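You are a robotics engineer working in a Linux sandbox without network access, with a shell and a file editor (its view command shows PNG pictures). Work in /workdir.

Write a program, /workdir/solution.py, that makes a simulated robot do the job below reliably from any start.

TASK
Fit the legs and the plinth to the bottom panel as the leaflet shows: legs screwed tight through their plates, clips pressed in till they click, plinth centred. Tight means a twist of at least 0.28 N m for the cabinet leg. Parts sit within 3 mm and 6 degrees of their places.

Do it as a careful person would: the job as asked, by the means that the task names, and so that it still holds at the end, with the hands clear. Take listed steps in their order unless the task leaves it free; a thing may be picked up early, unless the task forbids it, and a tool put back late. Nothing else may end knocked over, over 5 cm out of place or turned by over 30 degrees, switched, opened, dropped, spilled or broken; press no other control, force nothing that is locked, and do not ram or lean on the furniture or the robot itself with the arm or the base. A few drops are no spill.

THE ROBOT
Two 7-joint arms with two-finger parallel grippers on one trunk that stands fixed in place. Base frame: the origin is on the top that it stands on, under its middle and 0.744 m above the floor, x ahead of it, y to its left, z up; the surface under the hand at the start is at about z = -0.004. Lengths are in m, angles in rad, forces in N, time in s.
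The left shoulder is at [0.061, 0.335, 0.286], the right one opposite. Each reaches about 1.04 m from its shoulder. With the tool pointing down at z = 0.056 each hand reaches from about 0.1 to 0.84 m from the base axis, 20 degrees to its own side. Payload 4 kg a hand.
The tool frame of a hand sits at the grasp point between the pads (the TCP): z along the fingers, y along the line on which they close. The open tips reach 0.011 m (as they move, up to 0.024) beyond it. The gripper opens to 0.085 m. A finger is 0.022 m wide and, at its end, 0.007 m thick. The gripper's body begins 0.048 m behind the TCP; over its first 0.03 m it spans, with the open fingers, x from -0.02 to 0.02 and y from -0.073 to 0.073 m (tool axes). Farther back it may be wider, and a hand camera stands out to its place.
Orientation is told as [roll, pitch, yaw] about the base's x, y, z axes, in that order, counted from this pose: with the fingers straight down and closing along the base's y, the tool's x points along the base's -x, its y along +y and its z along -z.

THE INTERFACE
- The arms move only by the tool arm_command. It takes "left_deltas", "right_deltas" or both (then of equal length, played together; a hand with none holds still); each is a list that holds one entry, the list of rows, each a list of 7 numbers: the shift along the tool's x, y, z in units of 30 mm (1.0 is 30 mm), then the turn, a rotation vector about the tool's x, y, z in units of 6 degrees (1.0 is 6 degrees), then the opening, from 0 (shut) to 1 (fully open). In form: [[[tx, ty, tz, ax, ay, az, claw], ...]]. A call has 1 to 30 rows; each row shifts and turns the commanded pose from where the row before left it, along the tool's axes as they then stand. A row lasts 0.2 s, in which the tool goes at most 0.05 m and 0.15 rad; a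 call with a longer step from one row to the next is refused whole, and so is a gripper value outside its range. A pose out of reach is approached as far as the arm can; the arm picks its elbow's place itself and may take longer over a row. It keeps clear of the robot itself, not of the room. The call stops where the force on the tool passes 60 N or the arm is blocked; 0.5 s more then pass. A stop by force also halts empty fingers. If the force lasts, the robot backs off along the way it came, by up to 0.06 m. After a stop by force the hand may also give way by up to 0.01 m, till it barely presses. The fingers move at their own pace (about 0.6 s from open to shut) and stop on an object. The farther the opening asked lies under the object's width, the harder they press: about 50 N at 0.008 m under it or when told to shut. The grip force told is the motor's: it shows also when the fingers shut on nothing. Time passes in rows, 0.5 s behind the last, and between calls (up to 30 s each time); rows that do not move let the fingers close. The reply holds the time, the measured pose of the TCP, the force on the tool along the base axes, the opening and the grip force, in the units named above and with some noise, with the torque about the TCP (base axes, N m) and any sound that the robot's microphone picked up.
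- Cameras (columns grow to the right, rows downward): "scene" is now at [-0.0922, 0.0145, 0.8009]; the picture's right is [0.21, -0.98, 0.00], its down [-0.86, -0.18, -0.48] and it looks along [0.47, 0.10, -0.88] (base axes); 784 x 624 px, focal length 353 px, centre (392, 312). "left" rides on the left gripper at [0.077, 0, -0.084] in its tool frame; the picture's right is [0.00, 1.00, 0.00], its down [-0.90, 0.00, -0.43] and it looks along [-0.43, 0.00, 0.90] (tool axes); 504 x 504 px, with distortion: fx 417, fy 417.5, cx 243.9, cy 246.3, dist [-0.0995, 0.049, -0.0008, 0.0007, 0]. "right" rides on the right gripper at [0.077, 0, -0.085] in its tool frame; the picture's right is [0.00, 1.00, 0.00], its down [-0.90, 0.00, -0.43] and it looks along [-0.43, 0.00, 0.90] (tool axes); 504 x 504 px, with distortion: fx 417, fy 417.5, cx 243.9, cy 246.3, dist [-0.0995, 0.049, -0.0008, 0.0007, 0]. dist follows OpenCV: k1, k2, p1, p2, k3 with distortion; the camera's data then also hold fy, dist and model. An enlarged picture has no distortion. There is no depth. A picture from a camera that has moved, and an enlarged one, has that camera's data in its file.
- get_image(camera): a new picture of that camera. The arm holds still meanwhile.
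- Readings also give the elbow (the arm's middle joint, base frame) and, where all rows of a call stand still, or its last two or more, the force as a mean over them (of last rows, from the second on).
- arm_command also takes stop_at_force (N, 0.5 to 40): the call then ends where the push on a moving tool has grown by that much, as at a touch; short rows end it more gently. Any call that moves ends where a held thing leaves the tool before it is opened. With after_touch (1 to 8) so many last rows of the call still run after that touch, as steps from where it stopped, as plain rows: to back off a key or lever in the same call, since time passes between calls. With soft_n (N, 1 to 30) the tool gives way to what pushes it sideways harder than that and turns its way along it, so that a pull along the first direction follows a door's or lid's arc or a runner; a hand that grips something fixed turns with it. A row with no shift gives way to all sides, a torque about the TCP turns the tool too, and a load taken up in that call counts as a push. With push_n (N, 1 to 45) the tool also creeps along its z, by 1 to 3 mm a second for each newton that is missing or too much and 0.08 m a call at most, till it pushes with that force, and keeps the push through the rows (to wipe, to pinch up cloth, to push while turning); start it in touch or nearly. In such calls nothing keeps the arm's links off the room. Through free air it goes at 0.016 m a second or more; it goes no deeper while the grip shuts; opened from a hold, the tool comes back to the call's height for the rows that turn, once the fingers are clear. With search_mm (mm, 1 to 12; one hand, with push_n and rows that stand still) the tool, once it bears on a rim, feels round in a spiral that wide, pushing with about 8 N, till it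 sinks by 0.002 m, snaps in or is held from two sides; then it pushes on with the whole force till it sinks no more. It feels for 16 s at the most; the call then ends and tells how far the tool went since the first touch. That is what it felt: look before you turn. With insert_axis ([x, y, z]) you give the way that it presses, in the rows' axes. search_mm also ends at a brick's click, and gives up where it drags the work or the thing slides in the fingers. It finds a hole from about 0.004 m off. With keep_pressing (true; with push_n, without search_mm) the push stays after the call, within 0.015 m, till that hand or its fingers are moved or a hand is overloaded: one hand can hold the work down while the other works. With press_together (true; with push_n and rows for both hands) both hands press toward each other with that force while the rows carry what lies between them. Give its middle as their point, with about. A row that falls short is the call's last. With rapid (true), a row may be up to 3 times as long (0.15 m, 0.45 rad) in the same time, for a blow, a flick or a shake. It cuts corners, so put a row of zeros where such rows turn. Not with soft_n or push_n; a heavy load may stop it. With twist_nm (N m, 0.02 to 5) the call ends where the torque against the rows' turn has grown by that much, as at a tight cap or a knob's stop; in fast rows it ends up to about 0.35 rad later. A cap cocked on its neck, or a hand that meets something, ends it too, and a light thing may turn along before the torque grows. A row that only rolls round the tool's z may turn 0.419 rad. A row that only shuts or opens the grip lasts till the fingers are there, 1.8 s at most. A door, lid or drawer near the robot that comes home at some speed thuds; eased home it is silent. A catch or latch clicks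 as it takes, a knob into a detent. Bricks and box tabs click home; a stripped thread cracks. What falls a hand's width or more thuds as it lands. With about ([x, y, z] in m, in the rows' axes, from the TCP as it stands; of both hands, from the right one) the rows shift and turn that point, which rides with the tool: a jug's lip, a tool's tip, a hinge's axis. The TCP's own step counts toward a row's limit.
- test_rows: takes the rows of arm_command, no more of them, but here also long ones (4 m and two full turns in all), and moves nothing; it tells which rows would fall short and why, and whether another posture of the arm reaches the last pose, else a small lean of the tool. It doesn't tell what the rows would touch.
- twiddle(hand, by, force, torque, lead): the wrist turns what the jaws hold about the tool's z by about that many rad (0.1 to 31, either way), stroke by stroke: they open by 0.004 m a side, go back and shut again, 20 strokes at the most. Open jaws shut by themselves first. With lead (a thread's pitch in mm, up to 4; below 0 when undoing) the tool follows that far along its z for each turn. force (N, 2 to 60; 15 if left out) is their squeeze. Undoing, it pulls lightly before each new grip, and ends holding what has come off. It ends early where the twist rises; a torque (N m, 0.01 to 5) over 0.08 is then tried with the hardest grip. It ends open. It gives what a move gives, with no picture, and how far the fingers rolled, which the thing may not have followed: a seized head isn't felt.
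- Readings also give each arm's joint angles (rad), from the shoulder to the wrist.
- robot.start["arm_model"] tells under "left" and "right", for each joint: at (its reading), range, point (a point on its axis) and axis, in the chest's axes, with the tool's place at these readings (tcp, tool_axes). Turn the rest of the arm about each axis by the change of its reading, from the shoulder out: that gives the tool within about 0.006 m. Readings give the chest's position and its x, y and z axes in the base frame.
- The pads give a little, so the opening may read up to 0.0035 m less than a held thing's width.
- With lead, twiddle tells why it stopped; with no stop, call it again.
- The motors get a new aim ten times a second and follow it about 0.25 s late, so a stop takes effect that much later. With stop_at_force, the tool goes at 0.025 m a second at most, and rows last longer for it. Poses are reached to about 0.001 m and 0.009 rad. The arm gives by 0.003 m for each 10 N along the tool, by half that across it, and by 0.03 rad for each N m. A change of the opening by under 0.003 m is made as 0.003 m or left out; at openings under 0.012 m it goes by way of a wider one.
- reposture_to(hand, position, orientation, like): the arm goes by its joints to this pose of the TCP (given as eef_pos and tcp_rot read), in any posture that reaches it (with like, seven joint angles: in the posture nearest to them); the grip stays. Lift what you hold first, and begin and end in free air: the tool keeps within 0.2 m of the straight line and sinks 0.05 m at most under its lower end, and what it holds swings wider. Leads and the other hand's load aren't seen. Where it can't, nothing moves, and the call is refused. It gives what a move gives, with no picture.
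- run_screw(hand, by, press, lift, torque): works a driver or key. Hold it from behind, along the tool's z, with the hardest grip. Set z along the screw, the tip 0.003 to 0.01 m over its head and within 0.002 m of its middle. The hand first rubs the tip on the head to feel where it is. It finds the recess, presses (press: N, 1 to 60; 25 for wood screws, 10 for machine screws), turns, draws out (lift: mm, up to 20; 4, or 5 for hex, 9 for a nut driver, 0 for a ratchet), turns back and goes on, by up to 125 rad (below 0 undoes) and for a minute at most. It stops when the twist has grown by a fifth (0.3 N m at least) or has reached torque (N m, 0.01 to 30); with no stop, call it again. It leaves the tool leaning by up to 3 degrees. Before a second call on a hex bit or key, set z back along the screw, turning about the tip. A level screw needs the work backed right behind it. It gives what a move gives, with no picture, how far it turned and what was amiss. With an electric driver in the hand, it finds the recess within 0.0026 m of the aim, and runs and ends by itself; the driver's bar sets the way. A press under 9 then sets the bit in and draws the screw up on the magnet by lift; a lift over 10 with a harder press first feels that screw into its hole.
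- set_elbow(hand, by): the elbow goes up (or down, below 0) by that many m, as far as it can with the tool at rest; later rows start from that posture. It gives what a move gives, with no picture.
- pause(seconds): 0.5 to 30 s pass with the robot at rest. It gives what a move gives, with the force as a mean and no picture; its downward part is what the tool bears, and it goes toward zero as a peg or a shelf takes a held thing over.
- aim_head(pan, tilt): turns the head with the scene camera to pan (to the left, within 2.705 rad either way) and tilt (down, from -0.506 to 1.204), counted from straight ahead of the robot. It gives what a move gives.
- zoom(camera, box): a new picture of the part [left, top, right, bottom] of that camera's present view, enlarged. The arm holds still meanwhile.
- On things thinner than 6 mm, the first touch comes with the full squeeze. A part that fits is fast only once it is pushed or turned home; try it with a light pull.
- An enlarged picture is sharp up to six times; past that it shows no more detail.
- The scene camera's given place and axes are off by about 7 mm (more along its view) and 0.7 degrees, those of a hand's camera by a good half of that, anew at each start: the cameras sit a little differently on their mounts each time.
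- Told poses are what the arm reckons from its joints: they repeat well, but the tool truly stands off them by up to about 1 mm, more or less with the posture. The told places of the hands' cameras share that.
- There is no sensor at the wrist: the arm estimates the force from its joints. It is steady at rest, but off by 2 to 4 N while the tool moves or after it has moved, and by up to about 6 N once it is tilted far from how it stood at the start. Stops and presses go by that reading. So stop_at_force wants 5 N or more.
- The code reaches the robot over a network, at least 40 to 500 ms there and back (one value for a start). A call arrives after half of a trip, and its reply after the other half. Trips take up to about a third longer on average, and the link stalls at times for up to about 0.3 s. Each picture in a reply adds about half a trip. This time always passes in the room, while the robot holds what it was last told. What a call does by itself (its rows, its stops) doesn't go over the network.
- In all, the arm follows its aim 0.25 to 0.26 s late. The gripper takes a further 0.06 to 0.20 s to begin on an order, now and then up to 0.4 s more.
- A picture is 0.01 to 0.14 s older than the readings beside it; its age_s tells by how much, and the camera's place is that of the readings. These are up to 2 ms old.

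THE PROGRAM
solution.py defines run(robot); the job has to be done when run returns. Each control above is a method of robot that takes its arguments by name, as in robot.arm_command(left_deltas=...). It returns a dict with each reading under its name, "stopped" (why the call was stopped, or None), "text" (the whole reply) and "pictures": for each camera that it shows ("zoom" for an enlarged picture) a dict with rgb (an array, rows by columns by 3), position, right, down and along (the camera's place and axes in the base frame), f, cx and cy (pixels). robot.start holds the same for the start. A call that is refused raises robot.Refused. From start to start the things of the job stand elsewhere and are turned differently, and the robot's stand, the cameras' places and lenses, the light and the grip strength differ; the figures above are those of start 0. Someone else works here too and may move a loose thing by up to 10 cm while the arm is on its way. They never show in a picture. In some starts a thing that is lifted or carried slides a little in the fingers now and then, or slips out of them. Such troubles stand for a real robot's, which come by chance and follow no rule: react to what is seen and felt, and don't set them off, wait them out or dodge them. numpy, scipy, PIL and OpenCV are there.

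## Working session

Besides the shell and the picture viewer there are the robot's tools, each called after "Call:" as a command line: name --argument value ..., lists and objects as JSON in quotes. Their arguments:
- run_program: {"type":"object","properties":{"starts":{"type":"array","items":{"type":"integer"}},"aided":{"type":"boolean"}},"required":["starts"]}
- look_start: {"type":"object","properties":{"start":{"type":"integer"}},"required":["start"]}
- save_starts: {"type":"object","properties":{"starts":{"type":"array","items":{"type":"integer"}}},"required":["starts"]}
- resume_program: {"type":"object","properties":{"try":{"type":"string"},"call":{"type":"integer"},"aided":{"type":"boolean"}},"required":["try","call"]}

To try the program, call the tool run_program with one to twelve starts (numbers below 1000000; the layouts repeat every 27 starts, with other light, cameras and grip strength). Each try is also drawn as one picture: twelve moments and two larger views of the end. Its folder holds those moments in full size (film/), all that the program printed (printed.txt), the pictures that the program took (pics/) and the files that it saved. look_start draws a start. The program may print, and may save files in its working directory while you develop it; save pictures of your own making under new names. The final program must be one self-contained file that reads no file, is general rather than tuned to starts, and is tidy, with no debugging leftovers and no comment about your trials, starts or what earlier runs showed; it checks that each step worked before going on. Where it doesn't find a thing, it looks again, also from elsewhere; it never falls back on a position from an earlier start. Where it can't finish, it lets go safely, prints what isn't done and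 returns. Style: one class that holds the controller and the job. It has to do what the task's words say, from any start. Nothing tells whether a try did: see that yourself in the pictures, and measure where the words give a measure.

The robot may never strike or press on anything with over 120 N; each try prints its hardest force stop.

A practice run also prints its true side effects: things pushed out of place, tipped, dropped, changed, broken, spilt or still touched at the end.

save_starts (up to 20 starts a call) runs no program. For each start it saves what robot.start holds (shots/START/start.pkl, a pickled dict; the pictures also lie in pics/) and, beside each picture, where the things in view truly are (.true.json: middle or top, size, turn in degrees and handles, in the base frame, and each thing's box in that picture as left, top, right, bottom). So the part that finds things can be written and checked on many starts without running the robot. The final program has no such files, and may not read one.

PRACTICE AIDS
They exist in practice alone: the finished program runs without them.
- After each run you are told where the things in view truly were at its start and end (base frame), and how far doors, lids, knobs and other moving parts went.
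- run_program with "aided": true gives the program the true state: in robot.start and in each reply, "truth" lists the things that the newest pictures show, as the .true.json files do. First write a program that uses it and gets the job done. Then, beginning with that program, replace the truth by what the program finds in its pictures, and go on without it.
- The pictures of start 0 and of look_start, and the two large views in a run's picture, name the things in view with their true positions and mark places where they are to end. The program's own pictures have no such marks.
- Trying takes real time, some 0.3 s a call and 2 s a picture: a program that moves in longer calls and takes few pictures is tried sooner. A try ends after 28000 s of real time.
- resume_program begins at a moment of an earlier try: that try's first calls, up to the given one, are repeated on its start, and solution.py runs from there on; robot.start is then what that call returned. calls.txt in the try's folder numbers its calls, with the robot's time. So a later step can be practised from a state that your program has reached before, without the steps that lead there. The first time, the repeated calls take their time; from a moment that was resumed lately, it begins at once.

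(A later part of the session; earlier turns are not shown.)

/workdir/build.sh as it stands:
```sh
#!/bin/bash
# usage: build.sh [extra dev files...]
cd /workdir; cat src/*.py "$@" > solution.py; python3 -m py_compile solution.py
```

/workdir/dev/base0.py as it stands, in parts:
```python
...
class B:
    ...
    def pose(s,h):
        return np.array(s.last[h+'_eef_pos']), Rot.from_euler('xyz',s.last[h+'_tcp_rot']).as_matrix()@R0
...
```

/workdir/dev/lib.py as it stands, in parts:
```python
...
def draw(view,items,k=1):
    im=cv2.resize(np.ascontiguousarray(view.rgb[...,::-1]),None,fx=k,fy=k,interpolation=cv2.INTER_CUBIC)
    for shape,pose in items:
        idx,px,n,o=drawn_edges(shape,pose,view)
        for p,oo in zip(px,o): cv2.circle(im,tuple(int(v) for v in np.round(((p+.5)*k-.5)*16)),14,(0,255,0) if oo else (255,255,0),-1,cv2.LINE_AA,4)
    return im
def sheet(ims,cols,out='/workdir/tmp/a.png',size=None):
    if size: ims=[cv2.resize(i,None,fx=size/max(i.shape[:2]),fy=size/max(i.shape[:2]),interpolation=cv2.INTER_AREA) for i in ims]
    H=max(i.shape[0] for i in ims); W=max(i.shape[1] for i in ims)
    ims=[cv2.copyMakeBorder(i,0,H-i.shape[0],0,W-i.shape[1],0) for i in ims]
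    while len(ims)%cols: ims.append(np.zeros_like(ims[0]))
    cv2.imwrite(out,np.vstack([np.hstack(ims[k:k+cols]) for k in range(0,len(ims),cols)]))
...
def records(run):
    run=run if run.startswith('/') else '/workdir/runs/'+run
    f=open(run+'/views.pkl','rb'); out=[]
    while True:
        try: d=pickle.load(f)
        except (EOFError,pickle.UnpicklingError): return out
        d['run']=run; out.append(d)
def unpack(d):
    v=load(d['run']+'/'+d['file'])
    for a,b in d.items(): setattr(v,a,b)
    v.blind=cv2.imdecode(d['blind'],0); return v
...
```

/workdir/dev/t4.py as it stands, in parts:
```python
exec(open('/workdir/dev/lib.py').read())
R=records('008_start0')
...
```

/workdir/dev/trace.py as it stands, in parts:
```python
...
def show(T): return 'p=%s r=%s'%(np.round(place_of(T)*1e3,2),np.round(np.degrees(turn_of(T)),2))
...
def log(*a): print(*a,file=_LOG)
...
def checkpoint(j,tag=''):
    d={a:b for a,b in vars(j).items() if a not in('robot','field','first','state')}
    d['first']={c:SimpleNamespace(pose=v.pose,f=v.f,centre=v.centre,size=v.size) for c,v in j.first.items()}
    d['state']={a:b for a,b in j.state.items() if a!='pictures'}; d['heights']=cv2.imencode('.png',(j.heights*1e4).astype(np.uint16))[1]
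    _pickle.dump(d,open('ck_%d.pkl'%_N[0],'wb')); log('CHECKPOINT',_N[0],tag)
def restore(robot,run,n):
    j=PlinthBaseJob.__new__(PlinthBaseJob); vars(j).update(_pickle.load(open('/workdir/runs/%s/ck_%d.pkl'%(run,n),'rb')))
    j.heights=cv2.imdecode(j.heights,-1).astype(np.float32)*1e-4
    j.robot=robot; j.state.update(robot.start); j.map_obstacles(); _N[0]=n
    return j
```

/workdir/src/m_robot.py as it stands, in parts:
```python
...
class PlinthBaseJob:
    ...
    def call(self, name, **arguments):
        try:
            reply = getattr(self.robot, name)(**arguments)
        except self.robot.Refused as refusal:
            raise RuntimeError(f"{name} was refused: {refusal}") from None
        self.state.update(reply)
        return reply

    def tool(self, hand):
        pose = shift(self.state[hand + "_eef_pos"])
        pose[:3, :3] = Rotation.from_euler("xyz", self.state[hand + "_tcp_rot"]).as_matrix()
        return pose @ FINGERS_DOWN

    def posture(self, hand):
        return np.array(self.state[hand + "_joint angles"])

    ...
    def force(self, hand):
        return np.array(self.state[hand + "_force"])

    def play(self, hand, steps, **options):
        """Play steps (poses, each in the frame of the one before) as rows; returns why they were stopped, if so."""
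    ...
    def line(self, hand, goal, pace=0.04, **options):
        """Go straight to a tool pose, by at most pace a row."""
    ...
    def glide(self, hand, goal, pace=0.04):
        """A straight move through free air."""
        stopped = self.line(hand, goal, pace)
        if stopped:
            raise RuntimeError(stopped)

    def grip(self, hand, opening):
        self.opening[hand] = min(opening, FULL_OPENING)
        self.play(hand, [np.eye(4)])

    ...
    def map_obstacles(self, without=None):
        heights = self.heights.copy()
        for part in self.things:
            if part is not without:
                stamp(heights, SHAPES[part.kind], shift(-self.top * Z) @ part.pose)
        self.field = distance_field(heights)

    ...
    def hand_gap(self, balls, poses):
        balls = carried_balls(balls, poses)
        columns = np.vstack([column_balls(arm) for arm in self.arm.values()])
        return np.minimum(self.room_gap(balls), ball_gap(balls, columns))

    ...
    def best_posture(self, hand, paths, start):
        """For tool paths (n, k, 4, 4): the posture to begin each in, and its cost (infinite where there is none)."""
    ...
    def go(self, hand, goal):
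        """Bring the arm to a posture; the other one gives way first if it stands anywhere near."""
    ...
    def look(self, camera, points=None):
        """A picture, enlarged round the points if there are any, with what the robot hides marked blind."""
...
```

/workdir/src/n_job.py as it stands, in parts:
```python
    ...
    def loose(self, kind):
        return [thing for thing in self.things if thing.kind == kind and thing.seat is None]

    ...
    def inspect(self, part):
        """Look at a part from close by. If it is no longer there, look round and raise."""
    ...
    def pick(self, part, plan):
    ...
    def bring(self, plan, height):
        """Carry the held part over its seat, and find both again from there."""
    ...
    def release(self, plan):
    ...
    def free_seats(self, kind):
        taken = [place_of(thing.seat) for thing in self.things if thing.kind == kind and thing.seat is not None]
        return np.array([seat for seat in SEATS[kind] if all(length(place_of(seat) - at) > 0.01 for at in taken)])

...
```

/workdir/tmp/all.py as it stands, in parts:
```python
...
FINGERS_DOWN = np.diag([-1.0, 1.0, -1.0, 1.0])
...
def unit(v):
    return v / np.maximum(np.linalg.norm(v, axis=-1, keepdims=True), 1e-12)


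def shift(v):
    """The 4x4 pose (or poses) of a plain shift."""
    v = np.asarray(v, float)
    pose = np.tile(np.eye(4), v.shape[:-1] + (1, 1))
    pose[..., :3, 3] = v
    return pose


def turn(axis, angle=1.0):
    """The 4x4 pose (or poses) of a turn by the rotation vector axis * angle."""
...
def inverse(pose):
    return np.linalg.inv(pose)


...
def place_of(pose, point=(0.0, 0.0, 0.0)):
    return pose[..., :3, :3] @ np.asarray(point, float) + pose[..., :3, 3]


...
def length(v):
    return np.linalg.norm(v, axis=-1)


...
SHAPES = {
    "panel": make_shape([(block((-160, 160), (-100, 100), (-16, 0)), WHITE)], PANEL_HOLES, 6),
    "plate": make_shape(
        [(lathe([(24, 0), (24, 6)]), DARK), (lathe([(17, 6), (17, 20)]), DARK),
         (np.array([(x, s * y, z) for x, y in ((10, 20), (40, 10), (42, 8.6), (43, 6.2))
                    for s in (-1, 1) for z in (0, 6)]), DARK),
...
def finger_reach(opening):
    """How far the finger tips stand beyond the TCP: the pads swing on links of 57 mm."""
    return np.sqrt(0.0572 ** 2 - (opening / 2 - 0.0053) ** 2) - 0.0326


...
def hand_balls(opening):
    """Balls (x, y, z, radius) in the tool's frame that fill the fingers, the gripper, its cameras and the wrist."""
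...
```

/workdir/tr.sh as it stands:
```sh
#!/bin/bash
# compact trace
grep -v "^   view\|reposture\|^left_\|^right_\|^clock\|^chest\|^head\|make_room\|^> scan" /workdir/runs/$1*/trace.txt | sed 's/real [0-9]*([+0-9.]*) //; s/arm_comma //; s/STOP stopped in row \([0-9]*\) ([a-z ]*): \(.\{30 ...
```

Call:
resume_program --try "015_start2" --call 197 --aided true

```text
start 2: the program ran to its end; ended at 426 s after 36 calls; force stops 0; side effects: pl leg0 is still touched; picture: runs/016_start2/film.png
truly, at the start (base frame, m): bottom panel middle [0.259, -0.166, 0.008], turned 71.0 degrees; leg plate middle [0.21, 0.286, 0.014], turned 20.0 degrees; leg plate middle [0.396, 0.139, 0.02], turned -81.0 degrees; leg plate middle [0.139, 0.06, 0.014], turned 176.0 degrees; leg plate middle [0.565, -0.025, 0.014], turned -1.0 degrees; plinth board middle [0.49, -0.116, 0.044], turned -75.0 degrees; cabinet leg middle [0.523, -0.327, 0.016], turned 29.0 degrees; cabinet leg middle [0.19, -0.448, 0.016], turned -4.0 degrees; cabinet leg middle [0.293, -0.552, 0.016], turned 134.0 degrees; cabinet leg middle [0.496, -0.525, 0.016], turned -30.0 degrees; plinth clip middle [0.508, 0.267, 0.009], turned -69.0 degrees; plinth clip middle [0.502, 0.104, 0.009], turned -32.0 degrees; plinth rest middle [0.49, -0.116, 0.013], turned -75.0 degrees; bush plate middle [0.448, -0.754, 0.006], turned -81.0 degrees; leg holder middle [0.396, -0.433, 0.02], turned -81.0 degrees; jig fence middle [0.54, -0.795, 0.007], turned -81.0 degrees
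truly, at the end (base frame, m): bottom panel middle [0.185, -0.151, 0.008], turned 35.0 degrees; leg plate middle [0.255, -0.039, 0.021], turned 35.0 degrees; leg plate middle [0.115, -0.261, 0.022], turned -145.0 degrees; leg plate middle [0.313, -0.121, 0.022], turned 35.0 degrees; leg plate middle [0.057, -0.18, 0.022], turned -145.0 degrees; plinth board middle [0.49, -0.116, 0.044], turned -75.0 degrees; cabinet leg middle [0.248, -0.045, 0.051], turned -67.0 degrees; cabinet leg middle [0.19, -0.448, 0.016], turned -4.0 degrees; cabinet leg middle [0.293, -0.552, 0.016], turned 134.0 degrees; cabinet leg middle [0.496, -0.525, 0.016], turned -30.0 degrees; plate holder middle [0.316, 0.161, 0.007], turned -81.0 degrees; plinth rest middle [0.49, -0.116, 0.013], turned -75.0 degrees; leg holder middle [0.396, -0.433, 0.02], turned -81.0 degrees
```

```bash
cd /workdir && ./tr.sh 016 330
```

```text
   #198 t=340.7(+4.0) l p [0.247, -0.0419, 0.1067] F [-0.7, -2.0, -0.6] T [0.44, -0.09, -0.07] w 0.0556 0.1   
[ 1.85   0.803  1.21   1.943 -0.899  1.058  0.264]
   #199 t=375.2(+34.5) twiddle l p [0.2466, -0.0422, 0.1062] F [-3.8, -0.7, -0.5] T [0.14, -0.81, 0.17] w 0.062 0.0 {'by': 31, 'lead': 1.25} STOP it turns too hard, or the strokes slip, at about 0.52 N m {'fingers rolled': 3.107, 'strokes': 5}
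TRUTH bottom panel [0.187, -0.15, 0.008] 38.0 0
TRUTH cabinet leg [0.246, -0.042, 0.051] -53.0 0
[ 1.669  0.632  0.846  1.929 -0.635  0.866  0.204]
CHECKPOINT 200 snug
   #201 t=377.9(+2.7) l p [0.247, -0.0424, 0.1058] F [-0.7, -0.4, -1.0] T [0.17, -0.21, -0.08] w 0.0552 0.1   
   #202 t=378.9(+1.0) l p [0.2469, -0.042, 0.1058] F [-1.0, 0.0, -0.6] T [-0.05, -0.52, -0.12] w 0.042 43.7   
   #203 t=380.5(+1.6) l p [0.2469, -0.042, 0.1058] F [-5.3, 4.8, 25.4] T [0.38, -0.19, -0.07] w 0.042 43.5 {'push_n': 25}  
   #204 t=382.2(+1.7) l p [0.2467, -0.0421, 0.1048] F [-5.1, 3.5, 23.9] T [0.42, -0.21, 0.18] w 0.042 44.0 {'push_n': 25}  
-1.185 [-0.001, -0.018, -2.163]
   #205 t=384.0(+1.8) l p [0.2466, -0.0425, 0.103] F [-4.3, 3.1, 23.9] T [0.42, -0.31, -0.08] w 0.0416 43.8 {'push_n': 25}  
-1.145 [-0.004, -0.018, -2.208]
TRUTH bottom panel [0.188, -0.15, 0.008] 37.0 0
TRUTH cabinet leg [0.246, -0.043, 0.051] -53.0 0
   #207 t=386.0(+2.0) l p [0.2464, -0.0425, 0.1018] F [-4.5, 3.1, 23.4] T [0.24, -0.11, 0.23] w 0.0416 43.6 {'push_n': 25}  
-1.112 [-0.002, -0.019, -2.245]
   #208 t=387.7(+1.7) l p [0.2465, -0.0427, 0.1008] F [-5.0, 2.9, 24.7] T [0.46, -0.04, 0.46] w 0.0412 44.4 {'push_n': 25}  
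-1.08 [-0.002, -0.019, -2.281]
TRUTH bottom panel [0.188, -0.15, 0.008] 37.0 0
TRUTH cabinet leg [0.246, -0.043, 0.051] -53.0 0
   #210 t=389.7(+2.0) l p [0.2463, -0.0427, 0.1002] F [-5.7, 3.2, 26.5] T [0.32, -0.13, 0.43] w 0.0412 43.5 {'push_n': 25}  
-1.049 [-0.002, -0.019, -2.316]
   #211 t=391.5(+1.8) l p [0.2483, -0.0446, 0.0993] F [-2.7, -1.5, 24.5] T [0.29, -0.27, 0.28] w 0.0412 44.1 {'push_n': 25}  
-1.012 [0.005, -0.019, -2.358]
TRUTH bottom panel [0.188, -0.151, 0.008] 37.0 0
TRUTH cabinet leg [0.248, -0.045, 0.051] -54.0 0
   #213 t=393.4(+1.9) l p [0.2482, -0.0447, 0.0985] F [-3.3, -1.6, 23.3] T [0.1, -0.52, 0.51] w 0.0412 44.1 {'push_n': 25}  
-0.983 [0.005, -0.019, -2.393]
   #214 t=395.2(+1.8) l p [0.2483, -0.0447, 0.0982] F [-4.1, -1.2, 24.9] T [0.14, -0.11, 0.56] w 0.0416 43.4 {'push_n': 25}  
-0.953 [0.005, -0.017, -2.43]
TRUTH bottom panel [0.188, -0.151, 0.008] 37.0 0
TRUTH cabinet leg [0.248, -0.045, 0.051] -56.0 0
   #216 t=397.1(+1.9) l p [0.2482, -0.0443, 0.0971] F [-3.4, -1.9, 27.2] T [0.47, -0.3, 0.58] w 0.0416 44.0 {'push_n': 25}  
-0.906 [0.011, -0.021, -2.476]
   #217 t=398.9(+1.8) l p [0.2483, -0.0443, 0.0961] F [-3.8, -2.1, 25.8] T [0.38, -0.37, 0.41] w 0.0416 43.6 {'push_n': 25}  
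-0.874 [0.011, -0.015, -2.517]
TRUTH bottom panel [0.188, -0.151, 0.008] 37.0 0
TRUTH cabinet leg [0.248, -0.045, 0.051] -57.0 0
   #219 t=401.6(+2.7) l p [0.2484, -0.0443, 0.0932] F [-3.2, -1.4, 24.4] T [0.43, -0.3, 0.27] w 0.0416 44.1 {'push_n': 25}  
-0.768 [0.01, -0.016, -2.641]
   #220 t=404.2(+2.6) l p [0.2483, -0.0446, 0.0903] F [-2.7, -1.7, 24.3] T [0.39, -0.22, 0.3] w 0.0408 44.2 {'push_n': 25}  
-0.663 [0.012, -0.014, -2.761]
TRUTH bottom panel [0.188, -0.151, 0.008] 37.0 0
TRUTH cabinet leg [0.248, -0.045, 0.051] -57.0 0
   #222 t=406.9(+2.7) l p [0.2485, -0.0444, 0.0881] F [-2.0, -0.6, 26.0] T [0.66, -0.12, 0.82] w 0.0412 43.8 {'push_n': 25}  
-0.571 [0.014, -0.014, -2.866]
   #223 t=409.5(+2.6) l p [0.2484, -0.0445, 0.085] F [-1.7, 0.6, 24.7] T [0.3, -0.14, 0.43] w 0.0416 43.8 {'push_n': 25}  
-0.463 [0.016, -0.007, -2.995]
TRUTH bottom panel [0.188, -0.151, 0.008] 37.0 0
TRUTH cabinet leg [0.248, -0.045, 0.051] -58.0 0
   #225 t=412.2(+2.7) l p [0.2482, -0.0445, 0.0811] F [-1.2, 0.6, 23.1] T [0.55, -0.42, 0.05] w 0.0412 43.4 {'push_n': 25}  
-0.351 [0.016, -0.004, -3.128]
   #226 t=414.8(+2.6) l p [0.2483, -0.0447, 0.0775] F [-1.3, 1.2, 23.6] T [0.35, 0.01, 0.42] w 0.042 43.1 {'push_n': 25}  
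-0.257 [0.018, -0.002, 3.049]
TRUTH bottom panel [0.188, -0.151, 0.008] 37.0 0
TRUTH cabinet leg [0.248, -0.045, 0.051] -59.0 0
   #228 t=417.5(+2.7) l p [0.2484, -0.0449, 0.0683] F [-2.3, 0.4, 25.4] T [0.18, -0.72, 0.75] w 0.042 39.5 {'push_n': 25}  
-0.133 [0.022, 0.002, 2.92]
   #229 t=420.1(+2.6) l p [0.2488, -0.0448, 0.0675] F [-2.5, 0.6, 27.5] T [1.27, -0.73, 0.7] w 0.0428 39.2 {'push_n': 25}  
-0.045 [0.023, 0.005, 2.81]
TRUTH bottom panel [0.188, -0.152, 0.008] 36.0 0
TRUTH cabinet leg [0.248, -0.045, 0.051] -62.0 0
   #231 t=422.9(+2.8) l p [0.2486, -0.0456, 0.0674] F [-2.4, 0.5, 28.5] T [0.64, -0.56, 0.96] w 0.0432 39.0 {'push_n': 25}  
0.059 [0.026, 0.014, 2.686]
   #232 t=425.4(+2.5) l p [0.2491, -0.046, 0.0674] F [-2.9, 1.1, 28.4] T [0.74, -0.72, 0.77] w 0.0424 38.8 {'push_n': 25}  
0.147 [0.019, 0.014, 2.564]
TRUTH bottom panel [0.185, -0.151, 0.008] 35.0 0
TRUTH cabinet leg [0.248, -0.045, 0.051] -67.0 0
```

```bash
cd /workdir && cat > dev/e7.py <<'E'
def descend(j,hand,goal,f=8):
    s=j.line(hand,shift(-0.003*Z)@goal,0.0015,stop_at_force=f)
    log('SHORT',(place_of(j.tool(hand))-place_of(goal))*1e3,bool(s))
def truth(j,hand,*names):
    j.look(hand)
    for t in j.state['truth']:
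        if any(n in t['name'] for n in names) and length(np.array(t['centre'])-place_of(j.panel.pose))<0.17: log('TRUTH',t['name'],t['centre'],t['yaw'],t['tilt'],t['foot_top_z'])
def press(j,h,p,point,opening,bearings):
    j.map_obstacles(p)
    tools=j.panel.pose@p.seat@shift(point+finger_reach(opening)*Z)@turn(Z,bearings)@FINGERS_DOWN
    q,c=j.best_posture(h,np.stack([shift(0.05*Z)@tools,tools],1),j.posture(h)); i=c.argmin()
    j.grip(h,opening); j.map_obstacles(); j.go(h,q[i]); j.look(h); j.glide(h,shift(0.025*Z)@tools[i]); j.line(h,tools[i],0.002,stop_at_force=6); j.look(h)
    checkpoint(j,'press')
    for k in range(30):
        j.play(h,[shift(0.001*Z)]); log('   z',(j.tool(h)[2,3]-tools[i][2,3])*1e3)
        if j.force(h)[2]>46: break
    j.glide(h,shift(0.07*Z)@j.tool(h)); truth(j,h,'plinth','panel')
def run(robot):
    j=restore(robot,'013_start2',163)
    for kind in ('clip','clip','plinth'):
        checkpoint(j,kind)
        p=max(j.loose(kind),key=lambda p:p.merit)
        while True:
            j.inspect(p)
            plan=j.plan(p,j.free_seats(kind)); log('plan',plan.hand,plan.cost,show(plan.grasp@FINGERS_DOWN)); h=plan.hand
            j.pick(p,plan)
            if plan.seat is not None: break
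            j.map_obstacles(); j.go(h,plan.above); goal=plan.goal@inverse(j.held[h].pose); j.glide(h,shift(0.01*Z)@goal,0.015); descend(j,h,goal,6)
            p=j.release(plan)
        goal=j.bring(plan,0.014 if kind=='clip' else 0.03); descend(j,h,goal); checkpoint(j,'in')
        p=j.release(plan); p.seat=plan.seat; truth(j,h,'plinth','panel')
        if kind=='clip': press(j,h,p,0.024*Z,0.008,[0,np.pi])
        else: press(j,h,p,0.076*Z,0.0,[np.pi/2,-np.pi/2])
    checkpoint(j,'end')
E
./build.sh dev/trace.py dev/e7.py
```

```text
(no output)
```

Call:
resume_program --try "013_start2" --call 163 --aided true

```text
start 2: the program ran to its end; ended at 447 s after 193 calls; force stops 0; side effects: none; picture: runs/017_start2/film.png
truly, at the start (base frame, m): bottom panel middle [0.259, -0.166, 0.008], turned 71.0 degrees; leg plate middle [0.21, 0.286, 0.014], turned 20.0 degrees; leg plate middle [0.396, 0.139, 0.02], turned -81.0 degrees; leg plate middle [0.139, 0.06, 0.014], turned 176.0 degrees; leg plate middle [0.565, -0.025, 0.014], turned -1.0 degrees; plinth board middle [0.49, -0.116, 0.044], turned -75.0 degrees; cabinet leg middle [0.523, -0.327, 0.016], turned 29.0 degrees; cabinet leg middle [0.19, -0.448, 0.016], turned -4.0 degrees; cabinet leg middle [0.293, -0.552, 0.016], turned 134.0 degrees; cabinet leg middle [0.496, -0.525, 0.016], turned -30.0 degrees; plinth clip middle [0.508, 0.267, 0.009], turned -69.0 degrees; plinth clip middle [0.502, 0.104, 0.009], turned -32.0 degrees; plinth rest middle [0.49, -0.116, 0.013], turned -75.0 degrees; bush plate middle [0.448, -0.754, 0.006], turned -81.0 degrees; leg holder middle [0.396, -0.433, 0.02], turned -81.0 degrees; jig fence middle [0.54, -0.795, 0.007], turned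 -81.0 degrees
truly, at the end (base frame, m): bottom panel middle [0.263, -0.167, 0.008], turned 72.0 degrees; leg plate middle [0.252, -0.037, 0.022], turned 73.0 degrees; leg plate middle [0.274, -0.298, 0.022], turned -107.0 degrees; leg plate middle [0.348, -0.067, 0.022], turned 73.0 degrees; leg plate middle [0.179, -0.268, 0.022], turned -108.0 degrees; plinth board middle [0.347, -0.195, 0.058], turned -108.0 degrees; cabinet leg middle [0.523, -0.327, 0.016], turned 29.0 degrees; cabinet leg middle [0.19, -0.448, 0.016], turned -4.0 degrees; cabinet leg middle [0.293, -0.552, 0.016], turned 134.0 degrees; plinth clip middle [0.362, -0.146, 0.024], turned 73.0 degrees; plinth clip middle [0.332, -0.242, 0.024], turned -108.0 degrees; plinth rest middle [0.49, -0.116, 0.013], turned -75.0 degrees; leg holder middle [0.396, -0.433, 0.02], turned -81.0 degrees; leaflet middle [0.686, -0.357, 0.132], turned -81.0 degrees; plate holder middle [0.316, 0.161, 0.007], turned -81.0 degrees; door buffer middle [0.255, 0.577, 0.02], turned -81.0 degrees
```

```bash
cd /workdir && ./tr.sh 017 230 | awk '/^   z /{printf " z=%.1f\n",$2; next} {printf "%s\n",$0}' | sed 's/ T \[[^]]*\]//' | grep -v "w 0.085" | head -120
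```

```text
CHECKPOINT 163 clip
> inspect ('clip', array([0.509, 0.112, 0.008]))
seen clip p=[507.31 111.6    9.65] r=[ 87.75 -25.57 -24.59] 0.7895968525993283 1.1288334696876463 moved [-1.2231 -0.8614  1.843 ]
plan left 5.520361998337555 p=[ 0.   16.34  6.05] r=[-83.74  83.74  58.63]
> pick ('clip', array([0.507, 0.112, 0.012])) 
   #171 t=224.9(+3.0) l p [0.5246, 0.1035, 0.1504] F [-2.0, -1.6, 1.1] w 0.0484 0.0   
   #174 t=227.3(+1.1) l p [0.5041, 0.1063, 0.0581] F [-1.4, -1.0, 1.2] w 0.0484 0.1   
before grasp p=[-0.21 -4.05 -0.84] r=[ 1.05 -0.06 -0.26] 0.5462010680986792
   #176 t=229.4(+2.1) l p [0.5038, 0.107, 0.0239] F [-2.9, -1.9, 1.6] w 0.0484 0.2 {'stop_at_force': 10}  
   #177 t=230.6(+1.2) l p [0.5038, 0.1068, 0.0251] F [-3.0, -2.1, 4.2] w 0.034 43.9   
   #178 t=232.0(+1.4) l p [0.5035, 0.107, 0.1048] F [-0.4, -0.9, -0.7] w 0.034 43.5   
in hand p=[-0.   -0.17  0.25] r=[-0.93  0.1  -0.05] 0.3988848168865989
   #181 t=235.8(+1.7) l p [0.559, 0.1622, 0.0375] F [-0.4, -1.0, 1.8] w 0.034 44.1   
   #182 t=238.2(+2.4) l p [0.5605, 0.1622, 0.0252] F [0.0, -1.0, 2.0] w 0.034 43.1 {'stop_at_force': 6}  
SHORT [ 0.5212 -0.2321 -2.7329] False
   #183 t=239.7(+1.5) l p [0.5605, 0.1623, 0.0251] F [0.1, -0.9, 1.8] w 0.0412 0.0   
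   #184 t=241.2(+1.5) l p [0.5604, 0.1628, 0.1] F [-1.0, -0.2, 0.4] w 0.0412 0.1   
> inspect ('clip', array([0.561, 0.168, 0.009]))
seen clip p=[560.6  168.23   9.84] r=[89.12  0.04 -0.12] 0.7742054407118475 1.1278393511294043 moved [ 0.09   -0.1787  1.2975]
plan right 1.8105990245704893 p=[ -0.   -13.43  28.  ] r=[ 31.3  -31.3   85.99]
> pick ('clip', array([0.561, 0.168, 0.012])) 
   #192 t=248.0(+2.2) r p [0.4502, -0.4071, 0.4617] F [-0.3, 1.0, -0.2] w 0.0484 0.1   
   #196 t=256.7(+1.1) r p [0.5618, 0.14, 0.056] F [0.0, 0.2, -0.6] w 0.0484 0.0   
before grasp p=[0.62 1.96 0.47] r=[-4.7  -0.15  0.79] 0.4967025958016925
   #198 t=258.8(+2.1) r p [0.5599, 0.1393, 0.0216] F [0.4, -0.3, 0.4] w 0.0484 0.0 {'stop_at_force': 10}  
   #199 t=260.5(+1.7) r p [0.5591, 0.1392, 0.0223] F [-1.0, 0.0, 1.9] w 0.034 43.5   
   #200 t=262.1(+1.6) r p [0.5589, 0.139, 0.1015] F [0.4, 0.8, -2.5] w 0.034 43.5   
in hand p=[0.06 2.65 0.51] r=[ 1.1  -0.27 -0.08] 0.6649142950373951
in hand p=[ 0.03  0.59 -0.21] r=[-0.42 -0.04 -0.07] 0.6815198454447116
panel p=[ 0.09  0.85 -1.8 ] r=[ 0.01 -0.01  0.14] 0.5967374947098951
   #206 t=274.4(+2.0) r p [0.3428, -0.2457, 0.0581] F [0.2, 0.1, 0.5] w 0.034 44.1   
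panel p=[-0.04  0.08 -0.14] r=[ 0.01 -0.01 -0.04] 0.6077795078133575
   #208 t=277.9(+3.5) r p [0.3429, -0.2455, 0.0443] F [-0.3, -0.9, 3.8] w 0.034 43.5 {'stop_at_force': 8} STOP 12 the force on the tool changed 
SHORT [0.0838 0.0588 0.3939] True
CHECKPOINT 208 in
   #209 t=279.3(+1.4) r p [0.3425, -0.2454, 0.0435] F [0.7, -0.6, 1.3] w 0.0412 0.0   
   #210 t=280.7(+1.4) r p [0.3435, -0.2454, 0.1192] F [-0.3, -1.6, -0.6] w 0.0412 0.1   
TRUTH bottom panel [0.261, -0.166, 0.008] 72.0 0 [0.0, 0.016]
TRUTH plinth clip [0.329, -0.241, 0.025] -109.0 0 [0.01, 0.041]
   #212 t=282.1(+1.4) r p [0.3435, -0.2453, 0.1187] F [-0.2, -1.5, -0.4] w 0.008 0.2   
   #215 t=287.2(+0.9) r p [0.326, -0.2411, 0.0888] F [0.1, 0.9, -0.7] w 0.008 0.0   
   #216 t=290.4(+3.2) r p [0.3283, -0.2401, 0.065] F [-0.5, 0.4, 1.8] w 0.008 0.1 {'stop_at_force': 6}  
CHECKPOINT 217 press
   #218 t=291.3(+0.9) r p [0.3283, -0.24, 0.065] F [-0.6, 0.1, 2.6] w 0.008 0.0   
 z=0.4
   #219 t=292.1(+0.8) r p [0.3284, -0.24, 0.0649] F [-1.2, 0.3, 5.1] w 0.008 0.1   
 z=0.3
   #220 t=292.9(+0.8) r p [0.3285, -0.24, 0.0648] F [-1.5, 0.3, 7.9] w 0.008 0.1   
 z=0.2
   #221 t=293.7(+0.8) r p [0.3286, -0.2399, 0.0647] F [-1.9, 0.0, 10.6] w 0.008 0.1   
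 z=0.1
   #222 t=294.4(+0.7) r p [0.3287, -0.2399, 0.0645] F [-2.3, -0.2, 13.2] w 0.008 0.0   
 z=-0.1
   #223 t=295.2(+0.8) r p [0.3286, -0.2401, 0.0637] F [-3.0, -0.9, 14.1] w 0.0084 0.7   {'heard': 'snap'}
 z=-0.9
   #224 t=296.0(+0.8) r p [0.3286, -0.2401, 0.0637] F [-3.4, -0.8, 16.6] w 0.0084 0.8   
 z=-0.9
   #225 t=296.8(+0.8) r p [0.3287, -0.2401, 0.0636] F [-3.9, -1.3, 19.4] w 0.0084 1.3   
 z=-1.0
   #226 t=297.6(+0.8) r p [0.3287, -0.2401, 0.0636] F [-4.3, -1.2, 22.3] w 0.0084 1.2   
 z=-1.0
   #227 t=298.4(+0.8) r p [0.3288, -0.2401, 0.0636] F [-4.8, -1.5, 24.8] w 0.0084 1.6   
 z=-1.0
   #228 t=299.1(+0.7) r p [0.3288, -0.2401, 0.0636] F [-5.1, -1.7, 27.7] w 0.0088 1.8   
 z=-1.0
   #229 t=299.9(+0.8) r p [0.3288, -0.2401, 0.0635] F [-5.5, -1.6, 30.5] w 0.0088 2.1   
 z=-1.1
   #230 t=300.7(+0.8) r p [0.3289, -0.2402, 0.0635] F [-6.1, -2.0, 33.5] w 0.0088 2.9   
 z=-1.1
   #231 t=301.5(+0.8) r p [0.3289, -0.2402, 0.0635] F [-6.3, -2.0, 36.1] w 0.0088 2.1   
 z=-1.1
   #232 t=302.8(+1.3) r p [0.3286, -0.2401, 0.0635] F [-7.5, -1.8, 38.6] w 0.0068 20.1   
 z=-1.1
   #233 t=304.2(+1.4) r p [0.3284, -0.2397, 0.0638] F [-2.0, 0.6, 3.4] w 0.0076 0.0  STOP 1 the held thing left the tool; 
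 z=-0.8
   #234 t=305.0(+0.8) r p [0.3283, -0.2397, 0.0637] F [-2.9, -0.2, 7.1] w 0.0076 0.1   
 z=-0.9
   #235 t=305.7(+0.7) r p [0.3283, -0.2397, 0.0636] F [-3.2, -0.3, 9.6] w 0.0076 0.1   
 z=-1.0
   #236 t=306.5(+0.8) r p [0.3284, -0.2397, 0.0635] F [-3.7, -0.1, 12.4] w 0.0076 0.0   
 z=-1.1
   #237 t=307.3(+0.8) r p [0.3283, -0.2397, 0.0635] F [-3.8, 0.0, 12.3] w 0.0076 0.0   
 z=-1.1
   #238 t=308.1(+0.8) r p [0.3283, -0.2396, 0.0634] F [-4.2, -0.3, 15.2] w 0.0076 0.0   
 z=-1.2
   #239 t=308.9(+0.8) r p [0.3283, -0.2396, 0.0633] F [-4.6, -0.6, 18.0] w 0.0076 0.0   
 z=-1.3
   #240 t=309.7(+0.8) r p [0.3282, -0.2396, 0.0633] F [-4.7, -0.6, 20.7] w 0.0076 0.0   
 z=-1.3
   #241 t=310.4(+0.7) r p [0.3261, -0.2389, 0.0616] F [-7.3, 1.6, 19.2] w 0.0084 1.6   
 z=-3.0
   #242 t=311.2(+0.8) r p [0.3273, -0.2391, 0.0581] F [-4.8, 3.0, 14.0] w 0.0076 0.0   
 z=-6.5
   #243 t=312.0(+0.8) r p [0.3272, -0.2391, 0.058] F [-4.5, 1.4, 15.7] w 0.0076 0.1   
 z=-6.6
   #244 t=312.8(+0.8) r p [0.3272, -0.2391, 0.058] F [-5.1, 1.3, 18.4] w 0.0076 0.1   
 z=-6.6
   #245 t=313.6(+0.8) r p [0.3272, -0.2391, 0.058] F [-5.6, 1.1, 21.3] w 0.0076 0.0   
 z=-6.6
   #246 t=314.4(+0.8) r p [0.3272, -0.2391, 0.0579] F [-6.2, 0.6, 24.1] w 0.0076 0.1   
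 z=-6.7
   #247 t=315.1(+0.7) r p [0.3272, -0.2391, 0.0579] F [-6.5, 1.0, 26.9] w 0.0076 0.0   
 z=-6.7
   #248 t=316.1(+1.0) r p [0.3287, -0.2404, 0.1192] F [-0.1, 0.0, -1.2] w 0.0076 0.1   
TRUTH bottom panel [0.263, -0.167, 0.008] 72.0 0 [0.0, 0.016]
TRUTH plinth clip [0.332, -0.242, 0.024] -108.0 0 [0.009, 0.04]
CHECKPOINT 249 clip
> inspect ('clip', array([0.515, 0.272, 0.008]))
seen clip p=[515.64 270.71   9.93] r=[ 79.42 -54.25 -53.1 ] 0.7321509994188656 1.1295839525381437 moved [ 0.1859 -1.7367  1.7248]
plan right 3.132537749595636 p=[ -0.   -13.43  28.  ] r=[ 31.3  -31.3   85.99]
> pick ('clip', array([0.516, 0.271, 0.01 ])) 
   #256 t=323.4(+2.1) r p [0.3288, -0.2402, 0.1194] F [-0.2, 0.0, -1.0] w 0.0476 0.1   
   #261 t=337.7(+1.1) r p [0.4893, 0.2609, 0.053] F [0.2, 0.1, 0.0] w 0.0476 0.1   
before grasp p=[0.04 1.85 0.42] r=[-0.63 -0.23  0.46] 0.4984905187717475
   #263 t=339.8(+2.1) r p [0.489, 0.2602, 0.0214] F [-0.2, 0.8, 0.5] w 0.0476 0.0 {'stop_at_force': 10}  
   #264 t=341.3(+1.5) r p [0.4882, 0.2608, 0.0226] F [0.3, 2.4, 1.0] w 0.034 43.6   
   #265 t=343.1(+1.8) r p [0.4892, 0.2602, 0.1003] F [-0.8, 1.2, -2.4] w 0.034 43.5   
in hand p=[-0.03  1.01 -0.44] r=[ 1.39  0.08 -0.03] 0.5482329852379447
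in hand p=[ 0.04 -0.33  0.14] r=[-0.99  0.04  0.14] 0.618241454661217
panel p=[-1.08 -3.26  0.32] r=[-0.   0.   0.8] 0.9281302858891337
```

```bash
cd /workdir && ./tr.sh 017 230 | sed 's/ T \[[^]]*\]//' | grep -v "w 0.085\|^   z" | sed -n '/^panel p=\[-1.08/,$p' | awk '{ if ($0 ~ /^   #/ && $0 !~ /heard|STOP|stop_at/) { n++; if (n%3) next } print }' | cut -c1-170
```

```text
panel p=[-1.08 -3.26  0.32] r=[-0.   0.   0.8] 0.9281302858891337
panel p=[-0.05 -0.84 -0.74] r=[-0.    0.    0.02] 0.8779206930393295
   #273 t=361.8(+3.2) r p [0.3488, -0.142, 0.046] F [0.2, 2.1, 1.8] w 0.034 43.4 {'stop_at_force': 8} STOP 12 the force on the tool changed 
SHORT [-0.1254  0.2668  1.9402] True
CHECKPOINT 273 in
   #275 t=364.8(+1.5) r p [0.3492, -0.1417, 0.1204] F [-0.5, 0.4, -1.3] w 0.0412 0.0   
TRUTH bottom panel [0.263, -0.167, 0.008] 72.0 0 [0.0, 0.016]
TRUTH plinth clip [0.362, -0.146, 0.025] 72.0 0 [0.01, 0.041]
TRUTH plinth clip [0.332, -0.242, 0.024] -108.0 0 [0.009, 0.04]
   #281 t=375.0(+3.2) r p [0.3619, -0.1467, 0.0652] F [0.3, 0.6, 3.5] w 0.008 0.0 {'stop_at_force': 6}  
CHECKPOINT 282 press
   #283 t=375.9(+0.9) r p [0.362, -0.1467, 0.0652] F [0.5, 0.4, 4.2] w 0.008 0.0   
   #286 t=378.3(+0.8) r p [0.3625, -0.1464, 0.0647] F [-0.7, -0.1, 11.2] w 0.008 0.4   
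   #288 t=379.8(+0.7) r p [0.3619, -0.1463, 0.0639] F [0.0, -0.9, 13.8] w 0.008 0.1   {'heard': 'snap'}
   #290 t=381.4(+0.8) r p [0.3621, -0.1463, 0.0639] F [-1.9, -1.6, 18.9] w 0.0084 0.8   
   #293 t=383.8(+0.8) r p [0.3627, -0.1464, 0.0637] F [-1.1, -2.7, 25.6] w 0.0088 1.7   
   #296 t=386.1(+0.8) r p [0.3629, -0.1464, 0.0637] F [-2.5, -4.0, 32.5] w 0.0088 2.0   
   #299 t=388.5(+0.8) r p [0.363, -0.1465, 0.0636] F [-3.8, -4.9, 40.1] w 0.0092 1.7   
   #302 t=390.8(+0.8) r p [0.3631, -0.1464, 0.0636] F [-5.0, -5.7, 47.2] w 0.0088 2.3   
TRUTH bottom panel [0.263, -0.167, 0.008] 72.0 0 [0.0, 0.016]
TRUTH plinth clip [0.362, -0.146, 0.024] 73.0 0 [0.009, 0.04]
TRUTH plinth clip [0.332, -0.242, 0.024] -108.0 0 [0.009, 0.04]
CHECKPOINT 304 plinth
> inspect ('plinth', array([ 0.491, -0.115,  0.006]))
   #308 t=396.5(+1.3) r p [0.5213, -0.1473, 0.2964] F [-0.9, 0.0, -0.6] w 0.0848 0.2   
seen plinth p=[ 489.67 -115.93    5.8 ] r=[  0.     0.01 105.02] 0.7998364552244168 1 moved [-1.6537 -0.6794 -0.3782]
plan right 0.19543651478630766 p=[ 0.   0.  75.6] r=[0. 0. 0.]
> pick ('plinth', array([ 0.49 , -0.116,  0.006])) 
   #315 t=402.8(+1.1) r p [0.4891, -0.116, 0.111] F [0.4, -0.4, 0.0] w 0.0244 0.0   
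before grasp p=[ 0.1   0.17 -0.31] r=[-0.57 -0.71 -0.09] 0.9214962335539205
   #317 t=404.7(+1.9) r p [0.4907, -0.1152, 0.0811] F [-0.4, 0.9, 0.5] w 0.0244 0.1 {'stop_at_force': 10}  
in hand p=[-0.   -0.02 -0.11] r=[0.06 0.49 0.08] 0.9080877185937289
in hand p=[ 0.    0.01 -0.14] r=[-0.01  0.16 -0.03] 0.914382981052127
panel p=[ 0. -0.  0.] r=[ 0. -0.  0.] 0.0
   #324 t=411.3(+1.4) r p [0.3471, -0.1932, 0.1254] F [0.6, 0.2, -0.3] w 0.01 43.9   
panel p=[ 0. -0.  0.] r=[ 0. -0.  0.] 0.0
   #326 t=416.7(+5.4) r p [0.3476, -0.1941, 0.0956] F [-0.8, -0.2, 0.9] w 0.01 43.8 {'stop_at_force': 8} STOP 22 the force on the tool changed 
SHORT [ 0.229  -0.6636  0.1269] True
CHECKPOINT 326 in
TRUTH bottom panel [0.263, -0.167, 0.008] 72.0 0 [0.0, 0.016]
TRUTH plinth board [0.347, -0.195, 0.058] -108.0 0 [0.02, 0.096]
TRUTH plinth clip [0.362, -0.146, 0.024] 73.0 0 [0.009, 0.04]
TRUTH plinth clip [0.332, -0.242, 0.024] -108.0 0 [0.009, 0.04]
   #330 t=420.8(+1.2) r p [0.3475, -0.1944, 0.1702] F [0.7, 0.8, -0.6] w 0.0 35.1   
   #334 t=430.4(+3.3) r p [0.3475, -0.1938, 0.1198] F [-0.3, 0.0, 1.1] w 0.0 34.0 {'stop_at_force': 6}  
CHECKPOINT 335 press
   #337 t=432.1(+0.8) r p [0.3476, -0.1938, 0.1197] F [-0.9, -0.2, 5.3] w 0.0 33.8   
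   #340 t=434.5(+0.8) r p [0.3476, -0.1937, 0.1195] F [-2.3, -2.4, 12.6] w 0.0 33.5   
   #343 t=436.8(+0.8) r p [0.3484, -0.194, 0.1196] F [-3.2, -3.0, 20.3] w 0.0 33.7   
   #346 t=439.2(+0.8) r p [0.3482, -0.1939, 0.1195] F [-4.1, -4.8, 27.3] w 0.0 33.8   
   #349 t=441.5(+0.8) r p [0.3486, -0.194, 0.1195] F [-4.5, -4.0, 34.2] w 0.0 34.2   
   #352 t=443.9(+0.8) r p [0.3486, -0.1941, 0.1194] F [-6.2, -4.7, 41.8] w 0.0 33.7   
   #355 t=446.4(+1.0) r p [0.3472, -0.1936, 0.1702] F [-0.3, 1.7, -0.3] w 0.0 35.3   
TRUTH bottom panel [0.263, -0.167, 0.008] 72.0 0 [0.0, 0.016]
TRUTH plinth board [0.347, -0.195, 0.058] -108.0 0 [0.02, 0.096]
TRUTH plinth clip [0.362, -0.146, 0.024] 73.0 0 [0.009, 0.04]
TRUTH plinth clip [0.332, -0.242, 0.024] -108.0 0 [0.009, 0.04]
CHECKPOINT 356 end
```

```bash
cd /workdir && cat > dev/v.py <<'E'
# usage: v.py run n1 n2 ...  : recorded views with the believed things drawn in
exec(open('/workdir/dev/lib.py').read())
run=glob.glob('/workdir/runs/'+sys.argv[1]+'*')[0]; R={d['n']:d for d in records(run)}; ims=[]
ns=[int(a) for a in sys.argv[2:] if a.isdigit()] or [n for n,d in R.items() if d['why'] in sys.argv[2:]]
for n in ns:
    d=R[n]; v=unpack(d); e=R.get(n+1,d)
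    items=[(SHAPES[p['kind']],p['pose']) for p in e['parts']]
    h=e['held'].get(d['camera']) or d['held'].get(d['camera'])
    if h and d['held'].get(d['camera']): items.append((SHAPES[h['kind']],v.tool@h['pose']))
    im=draw(v,[] if 'raw' in sys.argv else items); cv2.putText(im,'%d %s'%(n,d['why']),(4,16),0,0.55,(255,0,255),2); ims.append(im)
c=min(len(ims),4 if len(ims)>6 else 3); sheet(ims,c,size=min(504,1400//c))
E
python3 dev/v.py 017 see_held see_panel
```

```text
(no output)
```

View /workdir/tmp/a.png

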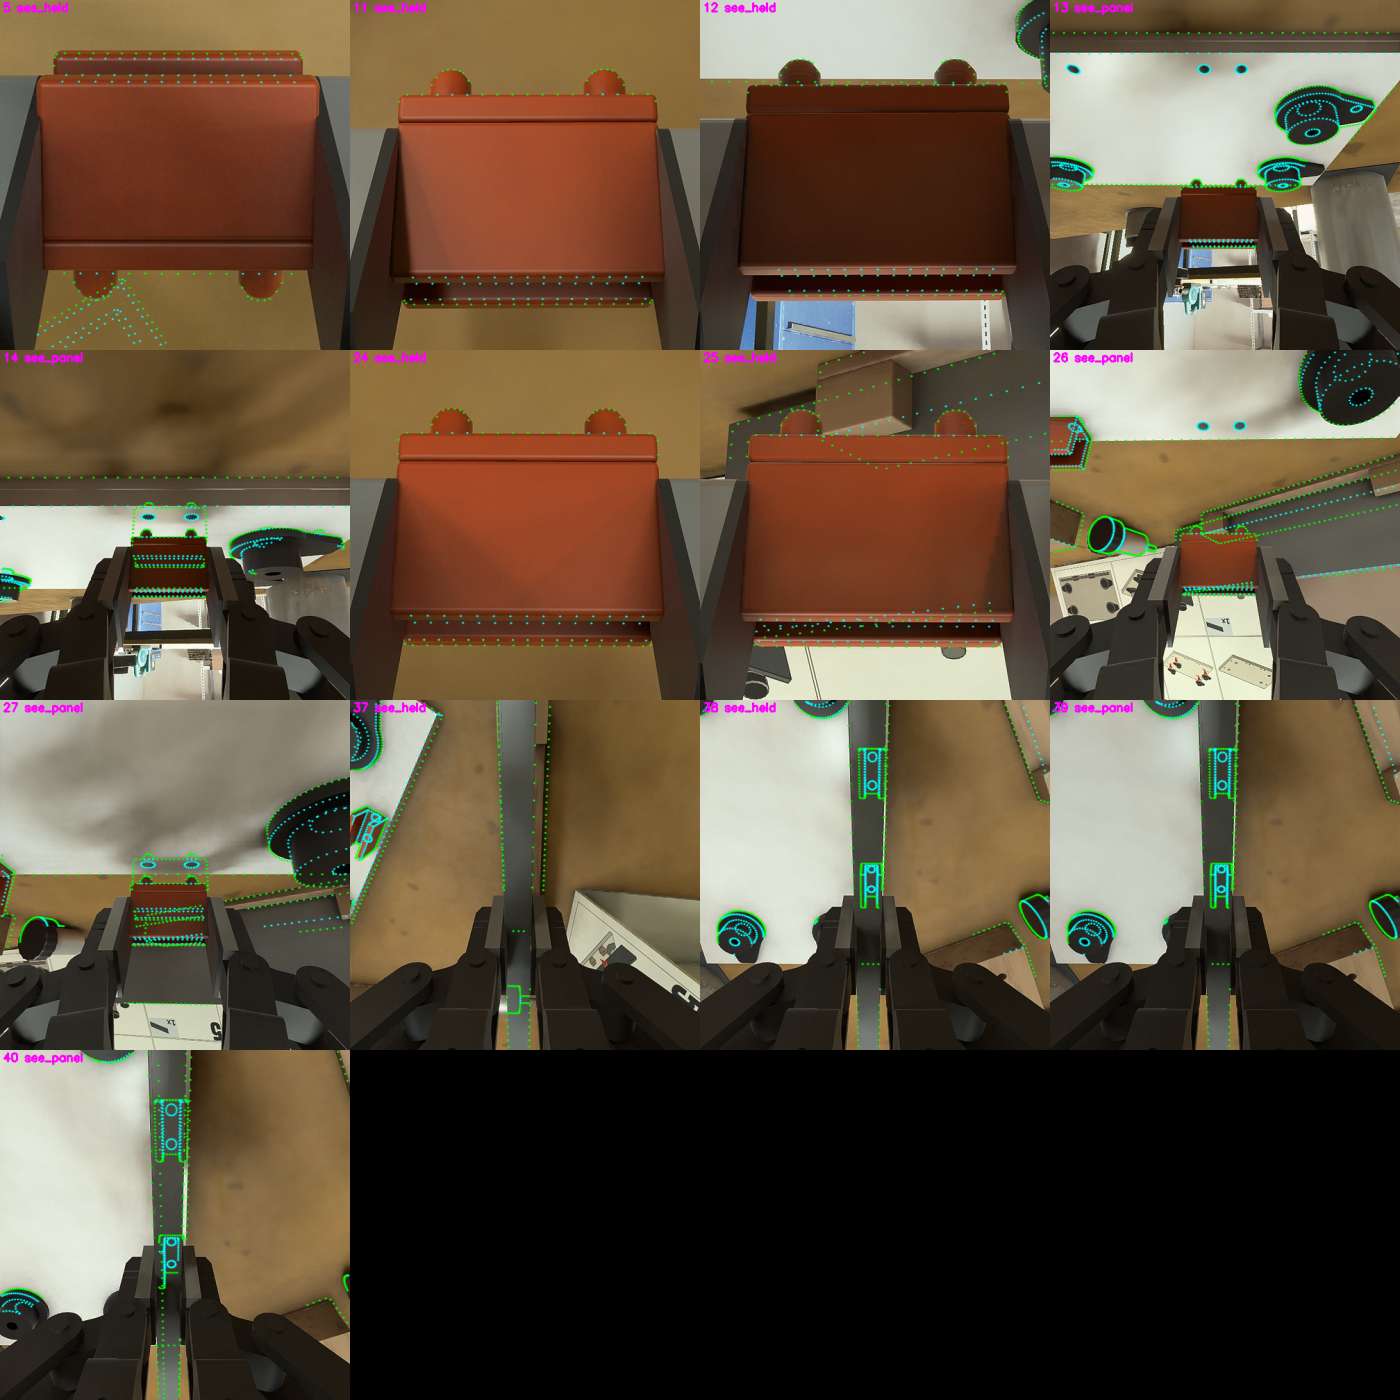

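```bash
cd /workdir && cat > dev/e8.py <<'E'
def run(robot):
    j=restore(robot,'017_start2',356); h='right'
    j.grip(h,0.085)
    def aim(eye,at,h):
        z=unit(at-eye); best=[]
        for r in np.arange(8)*np.pi/4:
            x=unit(np.cross(z,Z)); C=shift(eye); C[:3,:3]=np.c_[x,np.cross(z,x),z]; best.append(C@turn(Z,r)@inverse(j.mount[h]))
        best=np.array(best); q,c=j.best_posture(h,best[:,None],j.posture(h)); c[j.hand_gap(hand_balls(0.085),best)<0.02]=np.inf
        if c.min()<99: j.go(h,q[c.argmin()]); return j.look(h)
    L=np.array([0.686,-0.357,0.132]); w=j.bench.way
    aim(L-0.27*w+0.16*Z,L,h)
    for b in ((30,60,260,290),(240,60,470,290),(30,220,260,450),(240,220,470,450)): j.call('zoom',camera=h,box=list(b))
    P=place_of(j.panel.pose,(0,-0.088,0.04)); n=j.panel.pose[:3,1]
    aim(P+0.15*n+0.25*Z,P,h); aim(P-0.13*n+0.25*Z,P,h)
E
./build.sh dev/trace.py dev/e8.py
```

```text
(no output)
```

Call:
resume_program --try "017_start2" --call 356

```text
start 2: the program ran to its end; ended at 470 s after 11 calls; force stops 0; side effects: none; picture: runs/018_start2/film.png
truly, at the start (base frame, m): bottom panel middle [0.259, -0.166, 0.008], turned 71.0 degrees; leg plate middle [0.21, 0.286, 0.014], turned 20.0 degrees; leg plate middle [0.396, 0.139, 0.02], turned -81.0 degrees; leg plate middle [0.139, 0.06, 0.014], turned 176.0 degrees; leg plate middle [0.565, -0.025, 0.014], turned -1.0 degrees; plinth board middle [0.49, -0.116, 0.044], turned -75.0 degrees; cabinet leg middle [0.523, -0.327, 0.016], turned 29.0 degrees; cabinet leg middle [0.19, -0.448, 0.016], turned -4.0 degrees; cabinet leg middle [0.293, -0.552, 0.016], turned 134.0 degrees; cabinet leg middle [0.496, -0.525, 0.016], turned -30.0 degrees; plinth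 clip middle [0.508, 0.267, 0.009], turned -69.0 degrees; plinth clip middle [0.502, 0.104, 0.009], turned -32.0 degrees; plinth rest middle [0.49, -0.116, 0.013], turned -75.0 degrees; bush plate middle [0.448, -0.754, 0.006], turned -81.0 degrees; leg holder middle [0.396, -0.433, 0.02], turned -81.0 degrees; jig fence middle [0.54, -0.795, 0.007], turned -81.0 degrees
truly, at the end (base frame, m): bottom panel middle [0.263, -0.167, 0.008], turned 72.0 degrees; leg plate middle [0.252, -0.037, 0.022], turned 73.0 degrees; leg plate middle [0.274, -0.298, 0.022], turned -107.0 degrees; leg plate middle [0.348, -0.067, 0.022], turned 73.0 degrees; leg plate middle [0.179, -0.268, 0.022], turned -108.0 degrees; plinth board middle [0.347, -0.195, 0.058], turned -108.0 degrees; cabinet leg middle [0.523, -0.327, 0.016], turned 29.0 degrees; cabinet leg middle [0.19, -0.448, 0.016], turned -4.0 degrees; cabinet leg middle [0.293, -0.552, 0.016], turned 134.0 degrees; plinth clip middle [0.362, -0.146, 0.024], turned 73.0 degrees; plinth clip middle [0.332, -0.242, 0.024], turned -108.0 degrees; plinth rest middle [0.49, -0.116, 0.013], turned -75.0 degrees; leg holder middle [0.396, -0.433, 0.02], turned -81.0 degrees; leaflet middle [0.686, -0.357, 0.132], turned -81.0 degrees; door buffer middle [0.255, 0.577, 0.02], turned -81.0 degrees; hinge holder middle [0.141, 0.559, 0.008], turned -81.0 degrees
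```

```bash
cd /workdir && python3 - <<'E'
exec(open('dev/lib.py').read())
F=sorted(glob.glob('runs/018*/pics/*_zoom.png'))[-6:]; print(F)
sheet([cv2.imread(f) for f in F],3,size=470)
E
```

```text
['runs/018_start2/pics/403_zoom.png', 'runs/018_start2/pics/404_zoom.png', 'runs/018_start2/pics/405_zoom.png', 'runs/018_start2/pics/406_zoom.png', 'runs/018_start2/pics/409_zoom.png', 'runs/018_start2/pics/411_zoom.png']
```

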